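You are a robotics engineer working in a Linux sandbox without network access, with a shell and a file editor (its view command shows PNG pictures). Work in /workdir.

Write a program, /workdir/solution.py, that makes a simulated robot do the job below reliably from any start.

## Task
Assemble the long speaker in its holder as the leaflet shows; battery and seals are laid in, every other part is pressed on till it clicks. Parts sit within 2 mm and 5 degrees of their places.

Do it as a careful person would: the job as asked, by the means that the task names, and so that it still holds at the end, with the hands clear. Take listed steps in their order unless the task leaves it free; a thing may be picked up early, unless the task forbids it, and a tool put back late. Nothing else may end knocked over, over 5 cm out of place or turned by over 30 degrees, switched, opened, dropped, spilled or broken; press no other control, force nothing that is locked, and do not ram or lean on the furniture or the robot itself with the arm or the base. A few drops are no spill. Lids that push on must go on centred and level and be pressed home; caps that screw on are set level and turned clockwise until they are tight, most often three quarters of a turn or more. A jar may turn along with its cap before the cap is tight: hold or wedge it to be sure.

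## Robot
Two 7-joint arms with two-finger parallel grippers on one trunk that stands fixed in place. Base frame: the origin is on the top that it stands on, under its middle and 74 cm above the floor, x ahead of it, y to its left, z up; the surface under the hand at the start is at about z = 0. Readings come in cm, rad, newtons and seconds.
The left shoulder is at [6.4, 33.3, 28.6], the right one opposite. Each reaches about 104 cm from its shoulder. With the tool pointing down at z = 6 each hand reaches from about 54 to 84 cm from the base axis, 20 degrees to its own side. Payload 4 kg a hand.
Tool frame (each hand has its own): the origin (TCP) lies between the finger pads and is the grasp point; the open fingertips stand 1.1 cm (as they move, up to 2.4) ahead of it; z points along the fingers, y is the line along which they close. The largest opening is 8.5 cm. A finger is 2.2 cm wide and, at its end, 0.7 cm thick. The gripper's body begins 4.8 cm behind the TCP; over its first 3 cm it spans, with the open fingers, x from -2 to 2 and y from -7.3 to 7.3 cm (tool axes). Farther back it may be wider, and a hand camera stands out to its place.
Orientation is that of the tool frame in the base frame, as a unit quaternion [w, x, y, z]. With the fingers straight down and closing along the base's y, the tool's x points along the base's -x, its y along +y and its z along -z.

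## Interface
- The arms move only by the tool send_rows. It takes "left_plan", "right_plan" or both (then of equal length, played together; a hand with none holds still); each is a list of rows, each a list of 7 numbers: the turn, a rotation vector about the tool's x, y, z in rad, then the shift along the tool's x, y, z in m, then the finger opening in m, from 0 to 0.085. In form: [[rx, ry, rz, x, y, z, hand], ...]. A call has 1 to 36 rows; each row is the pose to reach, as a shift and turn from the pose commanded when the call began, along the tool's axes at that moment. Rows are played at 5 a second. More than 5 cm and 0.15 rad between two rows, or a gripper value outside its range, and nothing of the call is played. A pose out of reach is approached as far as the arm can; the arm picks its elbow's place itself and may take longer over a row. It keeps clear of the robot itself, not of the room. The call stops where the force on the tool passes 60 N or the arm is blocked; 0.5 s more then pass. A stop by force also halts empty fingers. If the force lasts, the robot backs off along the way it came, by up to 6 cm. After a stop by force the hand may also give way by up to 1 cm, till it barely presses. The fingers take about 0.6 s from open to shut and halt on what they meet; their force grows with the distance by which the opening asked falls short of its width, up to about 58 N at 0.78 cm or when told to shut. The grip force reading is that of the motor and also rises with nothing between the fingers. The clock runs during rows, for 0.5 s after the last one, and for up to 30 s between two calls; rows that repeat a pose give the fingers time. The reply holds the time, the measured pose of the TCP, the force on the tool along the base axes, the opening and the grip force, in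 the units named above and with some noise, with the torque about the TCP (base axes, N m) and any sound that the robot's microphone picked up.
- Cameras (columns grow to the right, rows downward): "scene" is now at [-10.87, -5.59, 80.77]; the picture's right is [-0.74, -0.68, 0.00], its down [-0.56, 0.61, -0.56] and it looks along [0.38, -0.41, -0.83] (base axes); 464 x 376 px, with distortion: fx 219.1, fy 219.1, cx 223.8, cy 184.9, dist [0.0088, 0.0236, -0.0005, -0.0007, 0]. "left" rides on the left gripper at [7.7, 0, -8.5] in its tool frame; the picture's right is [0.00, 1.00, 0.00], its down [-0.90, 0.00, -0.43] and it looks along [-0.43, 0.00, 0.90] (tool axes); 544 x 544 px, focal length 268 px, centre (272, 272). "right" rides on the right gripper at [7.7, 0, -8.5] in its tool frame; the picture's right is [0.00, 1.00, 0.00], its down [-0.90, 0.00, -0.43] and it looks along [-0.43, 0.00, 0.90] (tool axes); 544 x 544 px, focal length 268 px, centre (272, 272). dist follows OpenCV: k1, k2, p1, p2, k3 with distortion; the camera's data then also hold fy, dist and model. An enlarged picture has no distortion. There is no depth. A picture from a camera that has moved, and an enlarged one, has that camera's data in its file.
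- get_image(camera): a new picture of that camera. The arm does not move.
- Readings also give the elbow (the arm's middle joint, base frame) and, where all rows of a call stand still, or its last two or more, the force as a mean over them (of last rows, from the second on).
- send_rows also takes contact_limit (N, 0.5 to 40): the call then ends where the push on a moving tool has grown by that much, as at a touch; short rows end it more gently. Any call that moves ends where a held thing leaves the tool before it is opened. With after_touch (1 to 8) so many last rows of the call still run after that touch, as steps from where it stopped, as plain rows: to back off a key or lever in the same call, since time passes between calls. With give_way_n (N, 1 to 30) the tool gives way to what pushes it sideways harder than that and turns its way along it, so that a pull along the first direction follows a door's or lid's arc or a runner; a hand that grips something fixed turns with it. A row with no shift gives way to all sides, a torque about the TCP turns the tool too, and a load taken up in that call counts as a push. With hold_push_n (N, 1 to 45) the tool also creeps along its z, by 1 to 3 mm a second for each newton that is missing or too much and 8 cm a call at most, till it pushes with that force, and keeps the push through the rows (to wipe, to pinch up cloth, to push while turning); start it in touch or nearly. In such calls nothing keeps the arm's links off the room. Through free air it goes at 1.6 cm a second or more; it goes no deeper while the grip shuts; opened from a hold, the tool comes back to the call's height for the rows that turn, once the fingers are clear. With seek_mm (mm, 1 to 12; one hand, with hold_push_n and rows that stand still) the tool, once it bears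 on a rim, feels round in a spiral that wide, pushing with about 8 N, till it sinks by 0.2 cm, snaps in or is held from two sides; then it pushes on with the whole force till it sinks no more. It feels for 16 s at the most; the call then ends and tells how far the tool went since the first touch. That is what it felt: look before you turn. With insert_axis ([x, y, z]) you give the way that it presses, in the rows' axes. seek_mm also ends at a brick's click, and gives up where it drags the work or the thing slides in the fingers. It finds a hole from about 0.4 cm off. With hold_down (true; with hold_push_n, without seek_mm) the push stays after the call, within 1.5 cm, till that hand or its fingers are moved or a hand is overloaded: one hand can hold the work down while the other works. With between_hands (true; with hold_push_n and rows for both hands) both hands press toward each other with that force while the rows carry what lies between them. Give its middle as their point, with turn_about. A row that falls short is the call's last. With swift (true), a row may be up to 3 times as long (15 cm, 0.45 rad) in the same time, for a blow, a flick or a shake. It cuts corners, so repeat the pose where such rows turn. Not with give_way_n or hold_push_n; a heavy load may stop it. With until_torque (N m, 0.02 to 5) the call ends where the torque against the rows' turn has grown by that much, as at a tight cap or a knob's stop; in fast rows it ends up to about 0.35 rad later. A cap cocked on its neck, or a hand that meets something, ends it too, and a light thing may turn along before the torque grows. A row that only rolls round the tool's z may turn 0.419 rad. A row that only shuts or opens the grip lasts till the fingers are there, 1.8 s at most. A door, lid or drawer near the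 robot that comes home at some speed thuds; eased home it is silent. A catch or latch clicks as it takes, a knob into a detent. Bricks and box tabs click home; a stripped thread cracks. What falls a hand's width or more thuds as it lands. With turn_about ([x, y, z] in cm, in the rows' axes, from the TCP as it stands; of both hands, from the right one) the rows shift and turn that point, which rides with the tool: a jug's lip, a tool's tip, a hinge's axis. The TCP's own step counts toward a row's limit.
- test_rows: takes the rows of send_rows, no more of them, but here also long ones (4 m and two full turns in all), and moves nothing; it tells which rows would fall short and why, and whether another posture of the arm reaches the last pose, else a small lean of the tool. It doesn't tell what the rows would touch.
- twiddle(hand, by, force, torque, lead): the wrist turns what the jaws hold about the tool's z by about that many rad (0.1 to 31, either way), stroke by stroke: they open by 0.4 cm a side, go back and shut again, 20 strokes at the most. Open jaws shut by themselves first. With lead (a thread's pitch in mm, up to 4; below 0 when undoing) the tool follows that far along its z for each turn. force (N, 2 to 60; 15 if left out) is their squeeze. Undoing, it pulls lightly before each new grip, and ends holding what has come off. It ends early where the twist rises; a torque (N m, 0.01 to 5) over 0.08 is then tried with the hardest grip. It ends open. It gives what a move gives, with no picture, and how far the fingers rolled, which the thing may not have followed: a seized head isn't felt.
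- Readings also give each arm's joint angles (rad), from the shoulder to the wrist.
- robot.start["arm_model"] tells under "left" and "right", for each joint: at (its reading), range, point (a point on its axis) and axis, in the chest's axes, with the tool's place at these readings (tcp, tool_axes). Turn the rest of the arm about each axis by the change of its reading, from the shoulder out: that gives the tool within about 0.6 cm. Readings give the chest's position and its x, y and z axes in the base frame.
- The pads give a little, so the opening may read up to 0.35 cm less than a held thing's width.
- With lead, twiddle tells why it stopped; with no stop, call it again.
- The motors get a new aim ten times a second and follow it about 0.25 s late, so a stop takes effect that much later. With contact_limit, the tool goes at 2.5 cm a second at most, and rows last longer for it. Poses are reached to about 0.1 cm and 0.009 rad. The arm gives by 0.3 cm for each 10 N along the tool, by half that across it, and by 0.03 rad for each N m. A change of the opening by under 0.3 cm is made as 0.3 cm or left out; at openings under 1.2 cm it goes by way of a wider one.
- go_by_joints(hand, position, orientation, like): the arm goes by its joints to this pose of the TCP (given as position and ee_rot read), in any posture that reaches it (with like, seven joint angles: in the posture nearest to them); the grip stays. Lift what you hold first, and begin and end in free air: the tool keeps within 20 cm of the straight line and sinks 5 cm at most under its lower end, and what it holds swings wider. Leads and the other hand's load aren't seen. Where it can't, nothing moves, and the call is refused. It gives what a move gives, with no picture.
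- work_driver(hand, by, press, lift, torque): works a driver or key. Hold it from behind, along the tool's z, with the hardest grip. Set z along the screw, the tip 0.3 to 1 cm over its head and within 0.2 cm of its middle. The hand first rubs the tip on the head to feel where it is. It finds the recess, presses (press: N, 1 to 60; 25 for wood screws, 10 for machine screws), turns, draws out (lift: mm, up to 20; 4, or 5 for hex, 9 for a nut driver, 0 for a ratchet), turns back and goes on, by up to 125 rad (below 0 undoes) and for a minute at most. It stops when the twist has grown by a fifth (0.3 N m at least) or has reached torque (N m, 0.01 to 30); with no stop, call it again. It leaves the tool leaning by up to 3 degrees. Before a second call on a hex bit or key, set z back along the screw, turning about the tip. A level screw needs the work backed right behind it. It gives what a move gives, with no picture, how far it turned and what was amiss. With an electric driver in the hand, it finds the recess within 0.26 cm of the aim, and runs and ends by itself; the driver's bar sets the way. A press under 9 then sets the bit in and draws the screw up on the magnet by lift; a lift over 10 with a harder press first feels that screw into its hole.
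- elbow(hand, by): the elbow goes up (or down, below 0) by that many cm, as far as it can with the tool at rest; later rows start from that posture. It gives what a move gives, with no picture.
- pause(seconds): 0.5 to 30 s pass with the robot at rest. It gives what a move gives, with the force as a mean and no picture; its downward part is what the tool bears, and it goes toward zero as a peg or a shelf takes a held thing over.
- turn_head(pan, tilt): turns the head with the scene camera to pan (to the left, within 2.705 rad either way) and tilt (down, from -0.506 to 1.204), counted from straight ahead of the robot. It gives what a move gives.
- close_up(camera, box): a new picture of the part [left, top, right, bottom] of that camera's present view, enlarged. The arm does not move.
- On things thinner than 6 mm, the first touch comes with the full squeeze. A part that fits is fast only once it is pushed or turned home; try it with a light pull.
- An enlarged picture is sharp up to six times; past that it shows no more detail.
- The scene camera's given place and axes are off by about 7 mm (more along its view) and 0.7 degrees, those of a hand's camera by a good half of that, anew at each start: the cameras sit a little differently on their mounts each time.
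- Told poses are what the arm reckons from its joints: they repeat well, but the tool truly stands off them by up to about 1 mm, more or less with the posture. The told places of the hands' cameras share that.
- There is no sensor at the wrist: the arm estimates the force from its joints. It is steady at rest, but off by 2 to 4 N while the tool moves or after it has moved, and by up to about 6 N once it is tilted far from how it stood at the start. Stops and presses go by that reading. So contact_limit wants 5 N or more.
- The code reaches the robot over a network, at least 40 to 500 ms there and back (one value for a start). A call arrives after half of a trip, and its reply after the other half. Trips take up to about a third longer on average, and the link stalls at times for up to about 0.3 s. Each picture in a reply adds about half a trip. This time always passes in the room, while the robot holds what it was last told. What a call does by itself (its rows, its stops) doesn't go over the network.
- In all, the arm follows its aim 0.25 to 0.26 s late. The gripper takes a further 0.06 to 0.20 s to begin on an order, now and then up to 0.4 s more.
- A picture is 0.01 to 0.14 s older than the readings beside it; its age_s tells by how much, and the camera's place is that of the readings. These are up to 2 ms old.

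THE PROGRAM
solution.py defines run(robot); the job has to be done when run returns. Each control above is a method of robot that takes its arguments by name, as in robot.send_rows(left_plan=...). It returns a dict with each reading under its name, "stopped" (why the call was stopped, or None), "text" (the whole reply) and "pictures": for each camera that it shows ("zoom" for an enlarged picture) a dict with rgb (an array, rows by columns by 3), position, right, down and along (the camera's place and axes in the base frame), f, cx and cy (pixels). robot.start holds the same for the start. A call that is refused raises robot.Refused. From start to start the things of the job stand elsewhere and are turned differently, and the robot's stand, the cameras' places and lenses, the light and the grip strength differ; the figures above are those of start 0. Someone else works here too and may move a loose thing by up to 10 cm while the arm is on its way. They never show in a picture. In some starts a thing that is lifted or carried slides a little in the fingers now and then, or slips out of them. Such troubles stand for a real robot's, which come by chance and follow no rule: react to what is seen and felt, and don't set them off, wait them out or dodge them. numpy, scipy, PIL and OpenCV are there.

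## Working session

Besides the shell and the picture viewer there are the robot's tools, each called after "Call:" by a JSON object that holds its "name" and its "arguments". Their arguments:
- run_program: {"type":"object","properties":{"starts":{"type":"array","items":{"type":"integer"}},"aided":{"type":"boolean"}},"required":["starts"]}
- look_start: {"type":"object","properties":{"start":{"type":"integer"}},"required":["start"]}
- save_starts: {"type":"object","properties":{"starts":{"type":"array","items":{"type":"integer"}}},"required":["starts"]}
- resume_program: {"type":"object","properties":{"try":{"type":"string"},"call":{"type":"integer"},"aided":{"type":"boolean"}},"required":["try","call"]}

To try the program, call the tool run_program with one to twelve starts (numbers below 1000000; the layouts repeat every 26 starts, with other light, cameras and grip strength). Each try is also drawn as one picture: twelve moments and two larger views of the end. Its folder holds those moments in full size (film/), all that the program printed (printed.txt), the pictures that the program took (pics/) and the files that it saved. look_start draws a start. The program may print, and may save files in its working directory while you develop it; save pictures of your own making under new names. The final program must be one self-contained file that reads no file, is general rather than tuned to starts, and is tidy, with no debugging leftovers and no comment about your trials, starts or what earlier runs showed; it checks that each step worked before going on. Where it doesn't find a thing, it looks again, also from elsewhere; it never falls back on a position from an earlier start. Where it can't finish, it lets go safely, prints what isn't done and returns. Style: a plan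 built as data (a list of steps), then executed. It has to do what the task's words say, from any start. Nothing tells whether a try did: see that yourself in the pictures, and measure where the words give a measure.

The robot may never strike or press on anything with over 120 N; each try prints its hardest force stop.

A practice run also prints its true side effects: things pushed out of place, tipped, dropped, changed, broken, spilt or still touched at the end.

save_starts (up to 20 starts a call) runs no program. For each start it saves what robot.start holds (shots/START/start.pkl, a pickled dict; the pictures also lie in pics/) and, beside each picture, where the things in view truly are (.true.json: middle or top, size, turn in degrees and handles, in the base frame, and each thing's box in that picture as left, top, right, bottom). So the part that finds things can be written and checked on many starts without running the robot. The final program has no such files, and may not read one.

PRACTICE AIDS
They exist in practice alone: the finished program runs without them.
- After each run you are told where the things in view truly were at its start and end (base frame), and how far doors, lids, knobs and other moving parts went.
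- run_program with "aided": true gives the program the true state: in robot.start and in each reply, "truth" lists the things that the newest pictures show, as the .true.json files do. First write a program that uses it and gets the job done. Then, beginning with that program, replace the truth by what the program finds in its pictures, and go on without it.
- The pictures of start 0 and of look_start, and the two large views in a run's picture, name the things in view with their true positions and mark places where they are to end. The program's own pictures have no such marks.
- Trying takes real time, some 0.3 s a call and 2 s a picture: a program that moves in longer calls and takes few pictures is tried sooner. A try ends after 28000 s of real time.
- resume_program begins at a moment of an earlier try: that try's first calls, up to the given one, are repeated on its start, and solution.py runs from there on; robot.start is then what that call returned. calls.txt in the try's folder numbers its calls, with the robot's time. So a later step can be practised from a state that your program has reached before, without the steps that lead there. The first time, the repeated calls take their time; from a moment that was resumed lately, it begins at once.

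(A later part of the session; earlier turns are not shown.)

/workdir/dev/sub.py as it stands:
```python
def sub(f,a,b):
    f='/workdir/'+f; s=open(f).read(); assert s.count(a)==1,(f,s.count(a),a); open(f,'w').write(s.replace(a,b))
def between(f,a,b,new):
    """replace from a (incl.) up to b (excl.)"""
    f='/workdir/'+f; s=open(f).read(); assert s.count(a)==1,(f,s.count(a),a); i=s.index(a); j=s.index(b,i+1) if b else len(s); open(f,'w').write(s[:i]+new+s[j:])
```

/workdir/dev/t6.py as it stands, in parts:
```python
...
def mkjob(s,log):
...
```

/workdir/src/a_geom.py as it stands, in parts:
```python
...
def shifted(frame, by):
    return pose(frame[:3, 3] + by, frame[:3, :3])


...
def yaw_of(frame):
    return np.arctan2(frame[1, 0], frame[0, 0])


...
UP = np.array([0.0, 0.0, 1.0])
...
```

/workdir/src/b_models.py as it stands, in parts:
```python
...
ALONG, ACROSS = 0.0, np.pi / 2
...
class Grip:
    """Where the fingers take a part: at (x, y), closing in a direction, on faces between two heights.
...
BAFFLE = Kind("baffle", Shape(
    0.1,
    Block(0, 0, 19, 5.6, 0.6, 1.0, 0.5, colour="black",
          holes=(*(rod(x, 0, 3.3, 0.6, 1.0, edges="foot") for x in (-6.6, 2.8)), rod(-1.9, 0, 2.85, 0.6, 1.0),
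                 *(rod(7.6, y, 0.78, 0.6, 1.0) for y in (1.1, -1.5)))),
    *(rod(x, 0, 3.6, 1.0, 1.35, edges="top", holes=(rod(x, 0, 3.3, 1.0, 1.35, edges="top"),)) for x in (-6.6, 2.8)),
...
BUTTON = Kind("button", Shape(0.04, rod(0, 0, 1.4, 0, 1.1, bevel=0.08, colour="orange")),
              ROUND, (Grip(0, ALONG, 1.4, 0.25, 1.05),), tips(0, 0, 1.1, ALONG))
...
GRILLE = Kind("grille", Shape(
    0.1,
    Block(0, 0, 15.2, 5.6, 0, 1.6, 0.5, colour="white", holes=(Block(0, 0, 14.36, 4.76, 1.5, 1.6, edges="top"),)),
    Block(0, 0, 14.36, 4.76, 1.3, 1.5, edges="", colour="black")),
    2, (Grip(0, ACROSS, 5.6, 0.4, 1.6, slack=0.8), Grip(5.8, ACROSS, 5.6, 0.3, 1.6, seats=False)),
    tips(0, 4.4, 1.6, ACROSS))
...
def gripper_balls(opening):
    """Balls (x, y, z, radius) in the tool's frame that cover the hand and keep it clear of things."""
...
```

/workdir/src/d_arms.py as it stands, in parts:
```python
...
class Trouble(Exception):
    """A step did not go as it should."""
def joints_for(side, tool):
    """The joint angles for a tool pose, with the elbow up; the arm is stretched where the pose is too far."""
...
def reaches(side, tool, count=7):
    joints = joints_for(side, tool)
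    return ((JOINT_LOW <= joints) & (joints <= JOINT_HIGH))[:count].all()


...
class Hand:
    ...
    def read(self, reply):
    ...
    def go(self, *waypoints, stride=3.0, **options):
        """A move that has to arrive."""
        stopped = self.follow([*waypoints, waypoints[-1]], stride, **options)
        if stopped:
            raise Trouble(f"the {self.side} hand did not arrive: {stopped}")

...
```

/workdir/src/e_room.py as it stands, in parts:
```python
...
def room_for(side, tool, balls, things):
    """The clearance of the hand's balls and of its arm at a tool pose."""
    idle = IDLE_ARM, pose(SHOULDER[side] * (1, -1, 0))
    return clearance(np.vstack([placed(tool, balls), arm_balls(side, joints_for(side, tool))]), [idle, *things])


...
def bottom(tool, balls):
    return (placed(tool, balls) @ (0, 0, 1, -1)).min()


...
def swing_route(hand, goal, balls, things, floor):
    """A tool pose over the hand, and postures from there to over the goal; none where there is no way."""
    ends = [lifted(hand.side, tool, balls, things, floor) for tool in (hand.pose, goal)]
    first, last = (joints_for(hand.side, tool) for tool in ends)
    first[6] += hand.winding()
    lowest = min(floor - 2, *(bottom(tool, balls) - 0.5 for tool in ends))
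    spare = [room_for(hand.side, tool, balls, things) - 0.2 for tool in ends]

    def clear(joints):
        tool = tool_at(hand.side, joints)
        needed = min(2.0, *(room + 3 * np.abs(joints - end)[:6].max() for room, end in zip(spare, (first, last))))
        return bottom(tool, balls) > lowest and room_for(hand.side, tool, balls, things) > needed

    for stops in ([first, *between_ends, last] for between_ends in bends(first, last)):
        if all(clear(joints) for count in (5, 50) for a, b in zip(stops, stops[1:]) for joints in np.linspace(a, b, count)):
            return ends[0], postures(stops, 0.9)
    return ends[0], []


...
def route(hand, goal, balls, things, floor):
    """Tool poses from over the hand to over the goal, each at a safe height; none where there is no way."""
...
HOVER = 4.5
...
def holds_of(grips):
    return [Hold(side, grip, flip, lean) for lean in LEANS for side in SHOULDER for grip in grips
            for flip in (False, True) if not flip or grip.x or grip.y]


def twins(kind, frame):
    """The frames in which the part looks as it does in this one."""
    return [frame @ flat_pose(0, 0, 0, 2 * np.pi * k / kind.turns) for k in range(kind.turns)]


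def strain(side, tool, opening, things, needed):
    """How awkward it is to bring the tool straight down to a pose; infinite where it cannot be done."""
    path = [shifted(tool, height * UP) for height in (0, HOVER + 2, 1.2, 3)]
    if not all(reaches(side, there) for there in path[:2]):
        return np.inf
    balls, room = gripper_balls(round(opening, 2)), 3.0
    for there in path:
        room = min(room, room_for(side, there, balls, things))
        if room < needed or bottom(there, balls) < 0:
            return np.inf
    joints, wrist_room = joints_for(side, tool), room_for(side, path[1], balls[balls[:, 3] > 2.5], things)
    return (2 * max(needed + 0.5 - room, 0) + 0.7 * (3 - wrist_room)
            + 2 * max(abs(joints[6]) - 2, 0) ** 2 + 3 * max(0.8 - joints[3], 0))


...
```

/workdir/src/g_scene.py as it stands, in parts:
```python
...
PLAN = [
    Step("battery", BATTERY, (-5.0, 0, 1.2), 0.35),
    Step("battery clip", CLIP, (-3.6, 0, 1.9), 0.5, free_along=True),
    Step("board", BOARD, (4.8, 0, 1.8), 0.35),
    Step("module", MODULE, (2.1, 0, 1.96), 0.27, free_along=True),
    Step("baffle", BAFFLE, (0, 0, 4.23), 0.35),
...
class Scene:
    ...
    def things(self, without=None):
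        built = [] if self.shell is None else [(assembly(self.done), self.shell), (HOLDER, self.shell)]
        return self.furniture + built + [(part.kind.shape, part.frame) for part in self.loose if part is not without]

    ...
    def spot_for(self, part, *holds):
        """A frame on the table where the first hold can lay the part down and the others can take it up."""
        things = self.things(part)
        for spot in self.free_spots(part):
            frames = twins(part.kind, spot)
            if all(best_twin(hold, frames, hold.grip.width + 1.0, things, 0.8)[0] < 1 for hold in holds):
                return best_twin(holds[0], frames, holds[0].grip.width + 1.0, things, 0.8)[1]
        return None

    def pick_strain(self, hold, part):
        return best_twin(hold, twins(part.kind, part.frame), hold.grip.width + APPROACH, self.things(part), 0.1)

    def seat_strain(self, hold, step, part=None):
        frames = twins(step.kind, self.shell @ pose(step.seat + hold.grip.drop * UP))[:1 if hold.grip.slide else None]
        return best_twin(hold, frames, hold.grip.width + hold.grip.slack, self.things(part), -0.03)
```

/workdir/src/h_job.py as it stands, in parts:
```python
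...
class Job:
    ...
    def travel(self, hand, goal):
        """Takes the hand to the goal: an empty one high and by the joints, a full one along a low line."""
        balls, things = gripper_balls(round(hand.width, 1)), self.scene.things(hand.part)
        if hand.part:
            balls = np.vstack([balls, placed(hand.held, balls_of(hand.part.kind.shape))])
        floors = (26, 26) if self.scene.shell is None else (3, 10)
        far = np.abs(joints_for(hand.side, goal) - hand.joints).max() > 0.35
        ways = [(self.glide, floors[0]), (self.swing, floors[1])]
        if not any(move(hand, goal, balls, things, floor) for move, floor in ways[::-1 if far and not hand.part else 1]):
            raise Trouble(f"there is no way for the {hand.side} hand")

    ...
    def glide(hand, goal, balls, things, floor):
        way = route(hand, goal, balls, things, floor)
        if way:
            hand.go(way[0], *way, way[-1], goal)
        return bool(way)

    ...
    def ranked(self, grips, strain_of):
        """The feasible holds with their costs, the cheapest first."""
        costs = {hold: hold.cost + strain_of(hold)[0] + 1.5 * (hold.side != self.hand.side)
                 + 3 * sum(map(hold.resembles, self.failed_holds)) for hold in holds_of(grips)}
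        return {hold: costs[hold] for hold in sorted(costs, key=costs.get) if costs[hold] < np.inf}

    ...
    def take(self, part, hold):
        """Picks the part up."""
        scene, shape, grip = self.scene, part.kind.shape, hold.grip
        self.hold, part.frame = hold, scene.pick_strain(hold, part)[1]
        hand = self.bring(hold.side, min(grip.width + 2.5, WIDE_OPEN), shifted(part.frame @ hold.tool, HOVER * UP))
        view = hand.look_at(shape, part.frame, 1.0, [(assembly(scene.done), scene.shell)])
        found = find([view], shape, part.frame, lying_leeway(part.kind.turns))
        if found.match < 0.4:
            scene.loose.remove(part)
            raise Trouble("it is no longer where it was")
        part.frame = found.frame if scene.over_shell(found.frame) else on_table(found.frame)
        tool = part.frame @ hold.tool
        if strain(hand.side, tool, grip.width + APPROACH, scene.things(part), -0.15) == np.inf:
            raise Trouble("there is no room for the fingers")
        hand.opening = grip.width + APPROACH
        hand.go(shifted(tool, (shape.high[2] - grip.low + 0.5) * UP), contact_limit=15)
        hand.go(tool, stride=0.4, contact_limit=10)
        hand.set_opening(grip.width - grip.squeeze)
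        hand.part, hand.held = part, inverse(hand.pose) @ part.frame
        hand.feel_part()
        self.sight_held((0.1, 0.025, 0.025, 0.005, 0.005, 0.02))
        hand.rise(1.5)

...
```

```bash
cd /workdir/dev; cat > t3.py <<'EOF'
exec(open('/workdir/dev/t6.py').read().split("if __name__")[0])
def diag(s,kind,ndone):
    job=mkjob(s,[]); sc=job.scene; sc.done=tuple(PLAN[:ndone]); job.hand=job.hands['right']
    for st in sc.done:
        ps=[p for p in sc.loose if p.kind is st.kind]
        if ps: sc.loose.remove(ps[0])
    print([(p.kind.name,p.frame[:2,3]) for p in sc.loose])
    part=[p for p in sc.loose if p.kind is kind][0]; print(s,kind.name,part.frame[:2,3],np.degrees(yaw_of(part.frame)).round(),'base',sc.shell[:2,3])
    rows=[]; things=sc.things(part)
    for hold in holds_of(kind.grips):
        for fr in twins(kind,part.frame):
            tool=fr@hold.tool; path=[shifted(tool,h*UP) for h in (0,HOVER+2,1.2,3)]
            if not all(reaches(hold.side,t) for t in path[:2]): continue
            b=gripper_balls(round(hold.grip.width+.7,2))
            r=[min(room_for(hold.side,t,b,[th]) for t in path) for th in things]
            k=int(np.argmin(r)); rows.append((r[k],hold.side,round(np.degrees(hold.lean)),(hold.grip.x,hold.grip.y),round(np.degrees(hold.grip.direction)),k,things[k][1][:2,3].round(),bottom(tool,b).round(2)))
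    rows.sort(key=lambda r:-r[0])
    for r in rows[:4]: print('   ',round(r[0],2),*r[1:])
    print(len(job.ranked([g for g in kind.grips if g.seats],lambda h:sc.seat_strain(h,PLAN[ndone],part))))
diag(6,GRILLE,12); diag(18,BAFFLE,4); diag(20,BUTTON,10)
EOF
python t3.py
```

```text
[('grille', array([  2. , -15.3]))]
6 grille [  2.  -15.3] 124.0 base [ 19. -10.]
    0.07 left 20 (5.8, 0.0) 90 0 [0. 0.] 0.45
    0.07 left -20 (5.8, 0.0) 90 0 [0. 0.] 0.45
    -0.28 left 10 (0, 0.0) 90 0 [0. 0.] 0.56
    -0.28 left -10 (0, 0.0) 90 0 [0. 0.] 0.56
32
[('seal', array([ 17.5, -35.3])), ('baffle', array([ 48.2, -45.7])), ('driver', array([ 32.7, -23.7])), ('driver', array([ 15. , -66.2])), ('bass disc', array([ 41.5, -38.4])), ('knob', array([ 48.2, -66.9])), ('grille', array([ 38.8, -56.1]))]
18 baffle [ 48.2 -45.7] 92.0 base [ 29. -40.]
    -0.09 right 10 (0.3, 0.0) 90 2 [ 59. -40.] 0.76
    -0.09 right -10 (0.3, 0.0) 90 2 [ 59. -40.] 0.76
    -0.09 right 15 (5, 0.0) 90 2 [ 59. -40.] 0.46
    -0.09 right -15 (5, 0.0) 90 2 [ 59. -40.] 0.46
33
[('knob', array([ 31.8, -61.5])), ('button', array([ 56.1, -63.8])), ('grille', array([ 45.5, -51.6]))]
20 button [ 56.1 -63.8] -123.0 base [ 29. -45.]
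    -0.27 right 50 (0, 0.0) 0 2 [ 59. -45.] 0.26
    -0.29 right 40 (0, 0.0) 0 2 [ 59. -45.] 0.26
    -0.29 right 40 (0, 0.0) 0 2 [ 59. -45.] 0.26
    -0.3 right 45 (0, 0.0) 0 2 [ 59. -45.] 0.26
21
```

```bash
cd /workdir/dev; python - <<'EOF'
from sub import *
f='src/e_room.py'
sub(f,"return (2 * max(needed + 0.5 - room, 0) + 0.7","return (2 * max(0.6 - room, 0) + 40 * max(min(needed + 0.4, 0.1) - room, 0) + 0.7")
sub(f,"lowest = min(floor - 2,","lowest = min(floor - 1,")
f='src/g_scene.py'
sub(f,"self.things(part), 0.1)","self.things(part), -0.3)")
sub(f,"things, 0.8)[0] < 1 for","things, 0.8)[0] < 1.5 for")
f='src/h_job.py'
between(f,"        floors = (26, 26)","            raise Trouble(f\"there is no way",'''        floor = 26 if self.scene.shell is None else 2.5 if hand.part else 10
        far = np.abs(joints_for(hand.side, goal) - hand.joints).max() > 0.35
        moves = (self.swing, self.glide) if far and not hand.part else (self.glide, self.swing)
        if not any(move(hand, goal, balls, things, floor) for move in moves):
''')
sub(f,"way = route(hand, goal, balls, things, floor)","way = route(hand, goal, balls, things, min(floor, max(bottom(tool, balls) for tool in (hand.pose, goal))))")
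sub(f,"scene.things(part), -0.15) == np.inf","scene.things(part), -0.45) == np.inf")
sub(f,"hand.go(way[0], *way, way[-1], goal)","hand.go(way[0], *way, way[-1], goal, stride=1.2 if hand.part else 3.0)")
sub('src/b_models.py','''Grip(5.8, ACROSS, 5.6, 0.3, 1.6, seats=False)),''','''*(Grip(x, ACROSS, 5.6, 0.3, 1.6, seats=False) for x in (3, 5.8))),''')
EOF
cd ..; dev/build.sh dev/dbg.py
```

```text
1661 solution.py
```

Call:
{"name": "run_program", "arguments": {"starts": [29,30,31,32]}}

```text
start 29: the program ran to its end; ended at 358 s after 167 calls; force stops 0; side effects: none; picture: runs/037_start29/film.png
truly, at the start (base frame, cm): battery pack middle [20.8, -22.1, 0.8], turned -117.0 degrees; orange seal middle [51.8, -70.1, 0.2], turned 52.0 degrees; orange seal middle [16.3, -77.5, 0.2], turned 178.0 degrees; white battery clip middle [14.4, -32.5, 0.7], turned 101.0 degrees; circuit board middle [38.2, -17.7, 2.2], turned -147.0 degrees; red wireless module middle [29.8, -22.8, 0.5], turned 22.0 degrees; black baffle middle [39.3, -38.2, 0.9], turned -94.0 degrees; bar driver middle [26.4, -74.4, 1.3], turned -21.0 degrees; bar driver middle [13.8, -42.1, 1.3], turned 47.0 degrees; silver bass disc middle [10.7, -64.7, 0.8], turned 7.0 degrees; ribbed volume knob middle [43.9, -53.2, 0.8], turned -127.0 degrees; orange power button middle [28.0, -63.0, 0.6], turned -2.0 degrees; long grille middle [34.9, -65.2, 0.8], turned -82.0 degrees; header card middle [36.5, -8.8, 7.4], turned -180.0 degrees; short divider middle [43.6, 0.8, 2.1], turned -180.0 degrees; leaflet middle [62.9, 17.0, 13.3], turned -90.0 degrees
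truly, at the end (base frame, cm): battery pack middle [29.0, -35.0, 2.0], turned 90.0 degrees; orange seal middle [51.8, -70.1, 0.2], turned 52.0 degrees; orange seal middle [16.3, -77.5, 0.2], turned 178.0 degrees; white battery clip middle [18.1, -25.8, 0.7], turned 47.0 degrees; circuit board middle [38.2, -17.7, 2.2], turned -147.0 degrees; red wireless module middle [29.8, -22.8, 0.5], turned 22.0 degrees; black baffle middle [39.3, -38.2, 0.9], turned -94.0 degrees; bar driver middle [13.8, -42.1, 1.3], turned 47.0 degrees; silver bass disc middle [10.7, -64.7, 0.8], turned 7.0 degrees; ribbed volume knob middle [43.9, -53.2, 0.8], turned -127.0 degrees; long grille middle [34.9, -65.2, 0.8], turned -82.0 degrees; header card middle [36.5, -8.8, 7.4], turned -180.0 degrees; price card middle [30.0, -2.4, 2.4], turned -180.0 degrees; short divider middle [29.4, 0.8, 2.1], turned -180.0 degrees; long divider middle [36.5, -5.6, 2.1], turned -180.0 degrees
battery clip: it is not between the fingers
lost
real 425 calls 167

start 30: the program ran to its end; ended at 885 s after 404 calls; force stops 0; side effects: none; picture: runs/037_start30/film.png
truly, at the start (base frame, cm): battery pack middle [16.6, -38.7, 0.8], turned 91.0 degrees; orange seal middle [22.8, -59.1, 0.2], turned -60.0 degrees; orange seal middle [21.5, -68.2, 0.2], turned 8.0 degrees; white battery clip middle [32.3, -22.2, 0.7], turned -75.0 degrees; circuit board middle [39.8, -19.4, 2.2], turned -48.0 degrees; red wireless module middle [19.1, -29.1, 0.5], turned -20.0 degrees; black baffle middle [39.9, -36.9, 0.9], turned -94.0 degrees; bar driver middle [31.3, -70.8, 1.3], turned 104.0 degrees; bar driver middle [26.6, -78.4, 1.3], turned -160.0 degrees; silver bass disc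 middle [18.5, -51.9, 0.8], turned -118.0 degrees; ribbed volume knob middle [16.2, -84.1, 0.8], turned 158.0 degrees; long grille middle [41.5, -63.8, 0.8], turned 69.0 degrees; header card middle [36.5, -8.8, 7.4], turned -180.0 degrees; short divider middle [43.6, 0.8, 2.1], turned -180.0 degrees; long divider middle [36.5, -5.6, 2.1], turned -180.0 degrees; small red speaker middle [44.5, 10.0, 3.4], turned -86.0 degrees
truly, at the end (base frame, cm): battery pack middle [29.0, -35.0, 2.0], turned 90.0 degrees; orange seal middle [29.1, -33.3, 5.7], turned 93.0 degrees; orange seal middle [21.5, -68.2, 0.2], turned 8.0 degrees; white battery clip middle [29.0, -36.4, 2.6], turned -90.0 degrees; circuit board middle [29.0, -44.8, 4.0], turned -90.0 degrees; red wireless module middle [29.0, -42.1, 2.5], turned 90.0 degrees; black baffle middle [29.0, -40.0, 5.1], turned -90.0 degrees; bar driver middle [31.3, -70.8, 1.3], turned 104.0 degrees; bar driver middle [26.6, -78.4, 1.3], turned -160.0 degrees; silver bass disc middle [18.5, -51.9, 0.8], turned -118.0 degrees; orange power button middle [38.0, -52.1, 0.6], turned 155.0 degrees; long grille middle [41.5, -63.8, 0.8], turned 69.0 degrees; long grey shell middle [29.0, -40.0, 2.8], turned -90.0 degrees
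module: it is not between the fingers
module: the right hand did not arrive: stopped in row 18 (right hand): the arm was blocked (upper arm on something outside); the commanded pose is now the measured one
first seal: it is not between the fingers
first seal: it is not between the fingers
first seal: it has slid in the fingers
first seal: it has slid in the fingers
first seal: it lies askew
first seal: it lies askew
first seal: it is not between the fingers
Stopped: the first seal could not be put in
Not done: first seal, second seal, first driver, second driver, bass disc, button, knob, grille.
real 1027 calls 404

start 31: the program ran to its end; ended at 1061 s after 432 calls; force stops 0; side effects: none; picture: runs/037_start31/film.png
truly, at the start (base frame, cm): battery pack middle [10.0, 8.0, 0.8], turned 83.0 degrees; orange seal middle [5.9, -7.9, 0.2], turned -67.0 degrees; orange seal middle [17.2, -29.8, 0.2], turned 93.0 degrees; circuit board middle [27.5, 3.0, 2.2], turned -108.0 degrees; black baffle middle [36.1, 0.2, 0.9], turned 94.0 degrees; bar driver middle [32.0, -16.7, 1.3], turned 76.0 degrees; bar driver middle [-2.4, -44.0, 1.3], turned 145.0 degrees; silver bass disc middle [8.8, -20.7, 0.8], turned -97.0 degrees; ribbed volume knob middle [2.8, -23.0, 0.8], turned -72.0 degrees; orange power button middle [40.1, -43.2, 0.6], turned -149.0 degrees; long grille middle [26.5, -38.1, 0.8], turned 71.0 degrees; leaflet middle [52.2, -13.5, 13.3], turned -89.0 degrees
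truly, at the end (base frame, cm): battery pack middle [19.0, -5.0, 2.0], turned -90.0 degrees; orange seal middle [19.0, -12.8, 5.6], turned -85.0 degrees; orange seal middle [19.1, -3.4, 5.5], turned -16.0 degrees; circuit board middle [19.0, -14.8, 4.0], turned -90.0 degrees; red wireless module middle [19.1, -12.1, 2.5], turned 90.0 degrees; black baffle middle [19.0, -10.0, 5.1], turned -90.0 degrees; bar driver middle [32.0, -16.7, 1.3], turned 76.0 degrees; bar driver middle [-2.4, -44.0, 1.3], turned 145.0 degrees; silver bass disc middle [8.8, -20.7, 0.8], turned -97.0 degrees; ribbed volume knob middle [2.8, -23.0, 0.8], turned -72.0 degrees; orange power button middle [40.1, -43.2, 0.6], turned -149.0 degrees; long grille middle [26.5, -38.1, 0.8], turned 71.0 degrees; blue display tray middle [20.2, 47.0, 2.1], turned -90.0 degrees; small yellow speaker middle [34.5, 61.0, 3.4], turned -95.0 degrees; small blue speaker middle [34.5, 50.5, 3.4], turned -87.0 degrees
first seal: it is not between the fingers
first seal: it is not between the fingers
first seal: it is not between the fingers
first seal: it is not between the fingers
second seal: it is not between the fingers
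second seal: it is not between the fingers
second seal: it is not between the fingers
second seal: it has slid in the fingers
second seal: it lies askew
second seal: it is not between the fingers
second seal: it is not between the fingers
Stopped: the second seal could not be put in
Not done: second seal, first driver, second driver, bass disc, button, knob, grille.
real 1324 calls 432

start 32: the program ran to its end; ended at 283 s after 129 calls; force stops 0; side effects: none; picture: runs/037_start32/film.png
truly, at the start (base frame, cm): battery pack middle [14.6, 8.0, 0.8], turned -115.0 degrees; orange seal middle [36.6, -35.6, 0.2], turned -74.0 degrees; orange seal middle [15.5, -29.8, 0.2], turned 106.0 degrees; white battery clip middle [22.9, 5.2, 0.7], turned 62.0 degrees; circuit board middle [32.7, 5.7, 2.2], turned -76.0 degrees; red wireless module middle [25.6, 11.1, 0.5], turned -89.0 degrees; black baffle middle [32.5, -13.3, 0.9], turned -58.0 degrees; bar driver middle [22.9, -27.7, 1.3], turned -6.0 degrees; bar driver middle [27.2, -42.5, 1.3], turned -121.0 degrees; silver bass disc middle [38.9, -27.2, 0.8], turned 121.0 degrees; ribbed volume knob middle [24.3, -35.2, 0.8], turned 3.0 degrees; long grille middle [2.0, -15.3, 0.8], turned 124.0 degrees; leaflet middle [52.9, -10.0, 13.3], turned -90.0 degrees; header card middle [26.5, 21.2, 7.4], turned -180.0 degrees; long grey shell middle [19.0, -10.0, 2.8], turned -90.0 degrees
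truly, at the end (base frame, cm): battery pack middle [19.1, -5.0, 2.0], turned -90.0 degrees; orange seal middle [36.6, -35.6, 0.2], turned -74.0 degrees; orange seal middle [15.5, -29.8, 0.2], turned 106.0 degrees; white battery clip middle [19.6, -9.5, 1.9], turned -78.0 degrees; circuit board middle [32.7, 5.7, 2.2], turned -76.0 degrees; red wireless module middle [25.6, 11.1, 0.5], turned -89.0 degrees; black baffle middle [32.5, -13.3, 0.9], turned -58.0 degrees; bar driver middle [22.9, -27.7, 1.3], turned -6.0 degrees; bar driver middle [27.2, -42.5, 1.3], turned -121.0 degrees; silver bass disc middle [38.9, -27.2, 0.8], turned 121.0 degrees; ribbed volume knob middle [24.3, -35.2, 0.8], turned 3.0 degrees; orange power button middle [13.2, -41.5, 0.6], turned -87.0 degrees; long grille middle [2.0, -15.3, 0.8], turned 124.0 degrees; leaflet middle [52.9, -10.0, 13.3], turned -90.0 degrees; blue display tray middle [20.2, 47.0, 2.1], turned -90.0 degrees; small yellow speaker middle [34.5, 61.0, 3.4], turned -95.0 degrees
battery clip: it is not between the fingers
battery clip: it is no longer where it was
lost
real 335 calls 129
```

```bash
cd /workdir/runs; for s in 29 32; do echo == $s; grep -B9 -A1 "TROUBLE it is not betw" 037_start$s/log.txt | cut -c1-175; done; echo == 30;  grep -B7 "TROUBLE" 037_start30/log.txt | cut -c1-175
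```

```text
== 29
[108]    r follow swing [ 25.1  -20.09   7.93] F [ 0. -1.  3.] w 3.88 g 0.1 t 231.4 j3 0.03  
[109] FIND 035_take_clip match 0.72 [ 0.086 -0.022  0.014 -0.002  0.     0.   ] at [ 25.02 -20.16   0.01] -90
[110]    r follow take [ 25.09 -20.14   4.36] F [ 1. -0.  3.] w 2.09 g 0.0 t 234.2 j3 0.04  
[111]    r follow take [ 25.11 -20.14   3.47] F [ 0. -1.  3.] w 2.09 g 0.0 t 235.6 j3 0.05  
[112]    r set_opening take [ 25.11 -20.16   3.51] F [ 0. -1.  5.] w 1.4 g 19.4 t 236.9 j3 0.04  
[113] FIT  sight_held match 0.69 [-0.005 -0.013 -0.    -0.001  0.008  0.016]
[113] FIND 036_sight_held_clip match 0.77 [-0.018 -0.029 -0.011  0.033  0.019  0.012] at [ 24.99 -20.14  -0.01] -89
[114]    r follow take [ 25.07 -20.16   5.01] F [-1. -0.  1.] w 1.4 g 19.1 t 238.6 j3 0.04  
[115]    r follow glide [ 26.53 -26.22  11.05] F [-2. -0.  1.] w 0.84 g 0.1 t 241.6 j3 -0.01  stopped in row 12 (right hand): the held thing left the tool
[115] TROUBLE it is not between the fingers
[115] RECOVER 
== 32
[60]    r follow take [23.09  5.1   4.98] F [-1.  1. -1.] w 1.41 g 19.6 t 127.1 j3 0.00  
[61]    r follow glide [20.46 -2.18 11.05] F [-1.  1. -1.] w 1.41 g 20.0 t 132.6 j3 -0.58  
[62]    r follow glide [18.83 -6.61  9.5 ] F [-0.  1. -0.] w 1.41 g 19.5 t 136.2 j3 -0.94  
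[63] FIT  sight_held match 0.71 [ 0.015 -0.03  -0.031  0.042 -0.019  0.012]
[63] FIND 029_sight_held_clip match 0.71 [ 0.017 -0.049 -0.06   0.039 -0.019  0.013] at [18.97 -6.61  5.93] -89
[64] FIND 030_sight_shell_shell match 0.75 [-0.005 -0.059 -0.114  0.001  0.001 -0.001] at [ 19.01 -10.12  -0.11] -90
[64] LOWER [19.   -6.58  5.35]
[65]    r follow lower [19.01 -6.58  9.5 ] F [-0.  1.  0.] w 1.41 g 19.1 t 139.3 j3 -0.90  
[66]    r follow lower [18.99 -6.58  9.26] F [-0.  1. -0.] w 0.84 g 0.2 t 140.1 j3 -0.89  stopped in row 1 (right hand): the held thing left the tool
[66] TROUBLE it is not between the fingers
[66] RECOVER 
== 30
[138]    l swing_to swing_to [ 36.03 -29.53  34.22] F [ 0. -0.  0.] w 3.87 g 0.0 t 240.2 j3 -0.00  
[139]    l swing_to swing_to [ 19.32 -29.22  11.65] F [-0.  0.  2.] w 3.87 g 0.2 t 241.9 j3 -0.03  
[140]    l follow swing [ 19.31 -29.24   7.18] F [-1. -1.  0.] w 3.87 g 0.0 t 243.0 j3 -0.01  
[141] FIND 042_take_module match 0.69 [ 0.156 -0.101 -0.022  0.001 -0.002 -0.018] at [ 19.13 -29.03  -0.02] 160
[142]    l follow take [ 19.3  -29.07   4.02] F [-1.  2.  1.] w 2.08 g 0.0 t 245.5 j3 -0.01  
[143]    l follow take [ 19.24 -29.11   2.67] F [0. 1. 1.] w 2.08 g 0.1 t 247.1 j3 -0.01  
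[144]    l set_opening take [ 19.24 -29.11   2.67] F [0. 1. 1.] w 0.96 g 0.1 t 248.2 j3 -0.01  
[144] TROUBLE it is not between the fingers
--
[168] FIND 047_sight_held_module match 0.82 [ 0.     0.036 -0.156 -0.003  0.007  0.001] at [ 14.26 -37.77  -0.16] -19
[169]    r follow take [ 15.06 -38.03   4.26] F [-2. -2. -2.] w 1.41 g 21.7 t 292.7 j3 -0.39  
[169] LAY_DOWN [ 29.1 -56. ]
[170]    r follow glide [ 17.08 -39.72  19.93] F [-1. -2.  0.] w 1.41 g 20.6 t 300.2 j3 -0.49  
[171]    r follow glide [ 22.89 -44.57   8.57] F [0. 0. 0.] w 1.41 g 21.5 t 305.1 j3 -0.44  
[172]    r follow glide [ 34.56 -54.73  17.36] F [0. 3. 1.] w 1.41 g 21.7 t 310.1 j3 -0.76  
[173]    r follow glide [ 34.14 -56.12  27.89] F [0. 2. 2.] w 1.41 g 21.2 t 314.2 j3 -0.86  stopped in row 18 (right hand): the arm was blocked (upper arm on something outside
[173] TROUBLE the right hand did not arrive: stopped in row 18 (right hand): the arm was blocked (upper arm on something outside); the commanded pose is now the measured one
--
[244]    r follow swing [ 29.14 -40.4   13.72] F [-1. -1. -0.] w 3.17 g 0.1 t 464.5 j3 0.10  
[245]    r swing_to swing_to [ 22.58 -57.28  13.1 ] F [-0.  0.  1.] w 3.17 g 0.1 t 476.0 j3 -0.09  
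[246]    r follow swing [ 22.45 -57.32   7.06] F [-2.  0.  1.] w 3.17 g 0.0 t 477.4 j3 -0.04  
[247] FIND 057_take_seal match 0.76 [ 0.03   0.014 -0.022  0.001  0.    -0.   ] at [ 22.95 -59.11  -0.02] 105
[248]    r follow take [ 22.46 -57.29   3.35] F [-1.  1.  2.] w 1.36 g 0.1 t 480.2 j3 -0.04  
[249]    r follow take [ 22.45 -57.31   2.58] F [-0. -0.  0.] w 1.36 g 0.1 t 481.4 j3 -0.03  
[250]    r set_opening take [ 22.49 -57.34   2.77] F [-1. -0.  4.] w 0.0 g 38.0 t 482.8 j3 -0.03  
[250] TROUBLE it is not between the fingers
--
[261]    r swing_to swing_to [ 24.57 -58.2   23.8 ] F [-0. -1.  0.] w 3.17 g 0.2 t 525.5 j3 0.01  
[262]    r swing_to swing_to [ 22.54 -57.31  11.51] F [-1. -1.  0.] w 3.17 g 0.0 t 530.9 j3 0.02  
[263]    r follow swing [ 22.49 -57.27   7.1 ] F [-1. -0. -0.] w 3.17 g 0.1 t 532.1 j3 0.02  
[264] FIND 059_take_seal match 0.76 [-0.017  0.06  -0.001 -0.001  0.001  0.   ] at [ 22.89 -59.14  -0.  ] 105
[265]    r follow take [ 22.44 -57.36   3.38] F [ 1. -1.  0.] w 1.36 g 0.0 t 534.9 j3 0.01  
[266]    r follow take [ 22.38 -57.36   2.56] F [-0. -1.  0.] w 1.36 g 0.0 t 536.0 j3 0.01  
[267]    r set_opening take [ 22.44 -57.41   2.78] F [-0.  0.  6.] w 0.0 g 38.0 t 537.4 j3 0.01  
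[267] TROUBLE it is not between the fingers
--
[280]    r follow swing [ 24.4  -60.2    7.22] F [-0.  0.  1.] w 3.2 g 0.0 t 587.4 j3 -0.08  
[281] FIND 061_take_seal match 0.77 [ 0.041 -0.052 -0.     0.    -0.     0.   ] at [ 22.9  -59.21  -0.  ] -30
[282]    r follow take [ 24.44 -60.33   3.51] F [1. 0. 1.] w 1.41 g 0.0 t 590.2 j3 -0.14  
[283]    r follow take [ 24.44 -60.35   2.71] F [-1. -0.  1.] w 1.41 g 0.0 t 591.4 j3 -0.17  
[284]    r set_opening take [ 24.47 -60.34   2.82] F [-1.  1.  3.] w 0.19 g 41.1 t 592.6 j3 -0.17  
[285] FIT  sight_held match 0.21 [ 0.004  0.053 -0.015 -0.001 -0.002 -0.006]
[285] FIND 062_sight_held_seal match 0.78 [-0.042  0.414  0.031  0.01  -0.004  0.002] at [ 23.07 -58.83   0.03] -30
[285] TROUBLE it has slid in the fingers
--
[302]    r follow swing [ 25.37 -61.94   7.22] F [-0. -0.  2.] w 3.17 g 0.1 t 649.4 j3 0.07  
[303] FIND 064_take_seal match 0.77 [ 0.024 -0.078  0.002  0.    -0.001  0.   ] at [ 25.11 -60.12   0.  ] -90
[304]    r follow take [ 25.3  -62.05   3.5 ] F [-1. -0.  1.] w 1.36 g 0.1 t 652.3 j3 0.13  
[305]    r follow take [ 25.31 -61.97   2.77] F [-1. -2.  2.] w 1.36 g 0.1 t 653.5 j3 0.13  
[306]    r set_opening take [ 25.3  -61.97   2.77] F [-1. -2.  1.] w 0.24 g 41.5 t 654.6 j3 0.13  
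[307] FIT  sight_held match 0.28 [-0.035 -0.029  0.003 -0.     0.001 -0.007]
[307] FIND 065_sight_held_seal match 0.76 [-0.146 -0.036  0.009  0.008 -0.003 -0.013] at [ 25.08 -59.97   0.01] -91
[307] TROUBLE it has slid in the fingers
--
[339]    r follow ring_on [ 27.14 -33.16   8.22] F [-1.  0.  3.] w 0.24 g 41.2 t 738.8 j3 0.97  stopped in row 7 (right hand): TOUCH
[340]    r ring_on ring_on [ 27.22 -33.13   8.3 ] F [ 0. -1.  1.] w 0.24 g 41.6 t 743.7 j3 0.97  
[341]    r set_opening let_go [ 27.16 -33.07   8.27] F [ 1. -0.  2.] w 1.41 g 0.1 t 744.9 j3 0.97  
[342]    r follow let_go [ 27.18 -33.04  12.34] F [-1.  1.  0.] w 1.41 g 0.0 t 747.3 j3 1.15  
[343]    r set_opening check_seated [ 27.18 -33.04  12.33] F [-1.  1.  0.] w 8.51 g 0.1 t 748.9 j3 1.15  
[344] FIND 071_sight_shell_shell match 0.58 [ 0.033 -0.038 -0.008  0.    -0.    -0.001] at [ 29.09 -40.05  -0.01] -90
[345] FIND 072_check_seated_seal match 0.78 [-0.022 -0.016  0.327  0.024 -0.007  0.   ] at [ 29.08 -33.43   5.55] -90
[345] TROUBLE it lies askew
--
[369]    r follow ring_on [ 29.36 -35.45   8.19] F [ 2. -1.  5.] w 0.24 g 41.0 t 804.7 j3 -0.29  
[370]    r ring_on ring_on [ 29.34 -35.43   8.24] F [-1. -0.  1.] w 0.24 g 41.4 t 809.7 j3 -0.29  
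[371]    r set_opening let_go [ 29.34 -35.43   8.24] F [-1. -0.  1.] w 1.41 g 0.0 t 810.9 j3 -0.29  
[372]    r follow let_go [ 29.31 -35.41  12.23] F [-0. -1. -2.] w 1.41 g 0.1 t 813.2 j3 -0.32  
[373]    r set_opening check_seated [ 29.31 -35.41  12.2 ] F [-0. -1. -2.] w 8.51 g 0.1 t 814.8 j3 -0.32  
[374] FIND 078_sight_shell_shell match 0.65 [ 0.067 -0.149 -0.002  0.     0.     0.001] at [ 28.98 -40.09  -0.  ] -90
[375] FIND 079_check_seated_seal match 0.78 [-0.023 -0.006  0.298 -0.023  0.033 -0.   ] at [ 28.97 -33.46   5.53] -90
[375] TROUBLE it lies askew
--
[391]    l swing_to swing_to [ 32.46 -40.69  32.39] F [-0.  0.  1.] w 3.2 g 0.0 t 861.0 j3 -0.06  
[392]    l swing_to swing_to [ 27.31 -33.01  12.81] F [-2. -0.  2.] w 3.2 g 0.1 t 862.4 j3 -0.02  
[393]    l follow swing [ 27.28 -32.99  12.76] F [-0. -0.  1.] w 3.2 g 0.1 t 863.4 j3 -0.02  
[394] FIND 081_take_seal match 0.84 [ 0.069 -0.117  0.035 -0.001 -0.    -0.   ] at [ 28.93 -33.34   5.57] 165
[395]    l follow take [ 27.16 -32.97   9.08] F [-0.  0.  0.] w 1.41 g 0.0 t 867.1 j3 -0.03  
[396]    l follow take [ 27.13 -32.99   8.29] F [-1. -1.  1.] w 1.41 g 0.1 t 868.3 j3 -0.03  
[397]    l set_opening take [ 27.12 -33.     8.34] F [-1. -2.  3.] w 0.0 g 37.4 t 869.7 j3 -0.03  
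[397] TROUBLE it is not between the fingers
```

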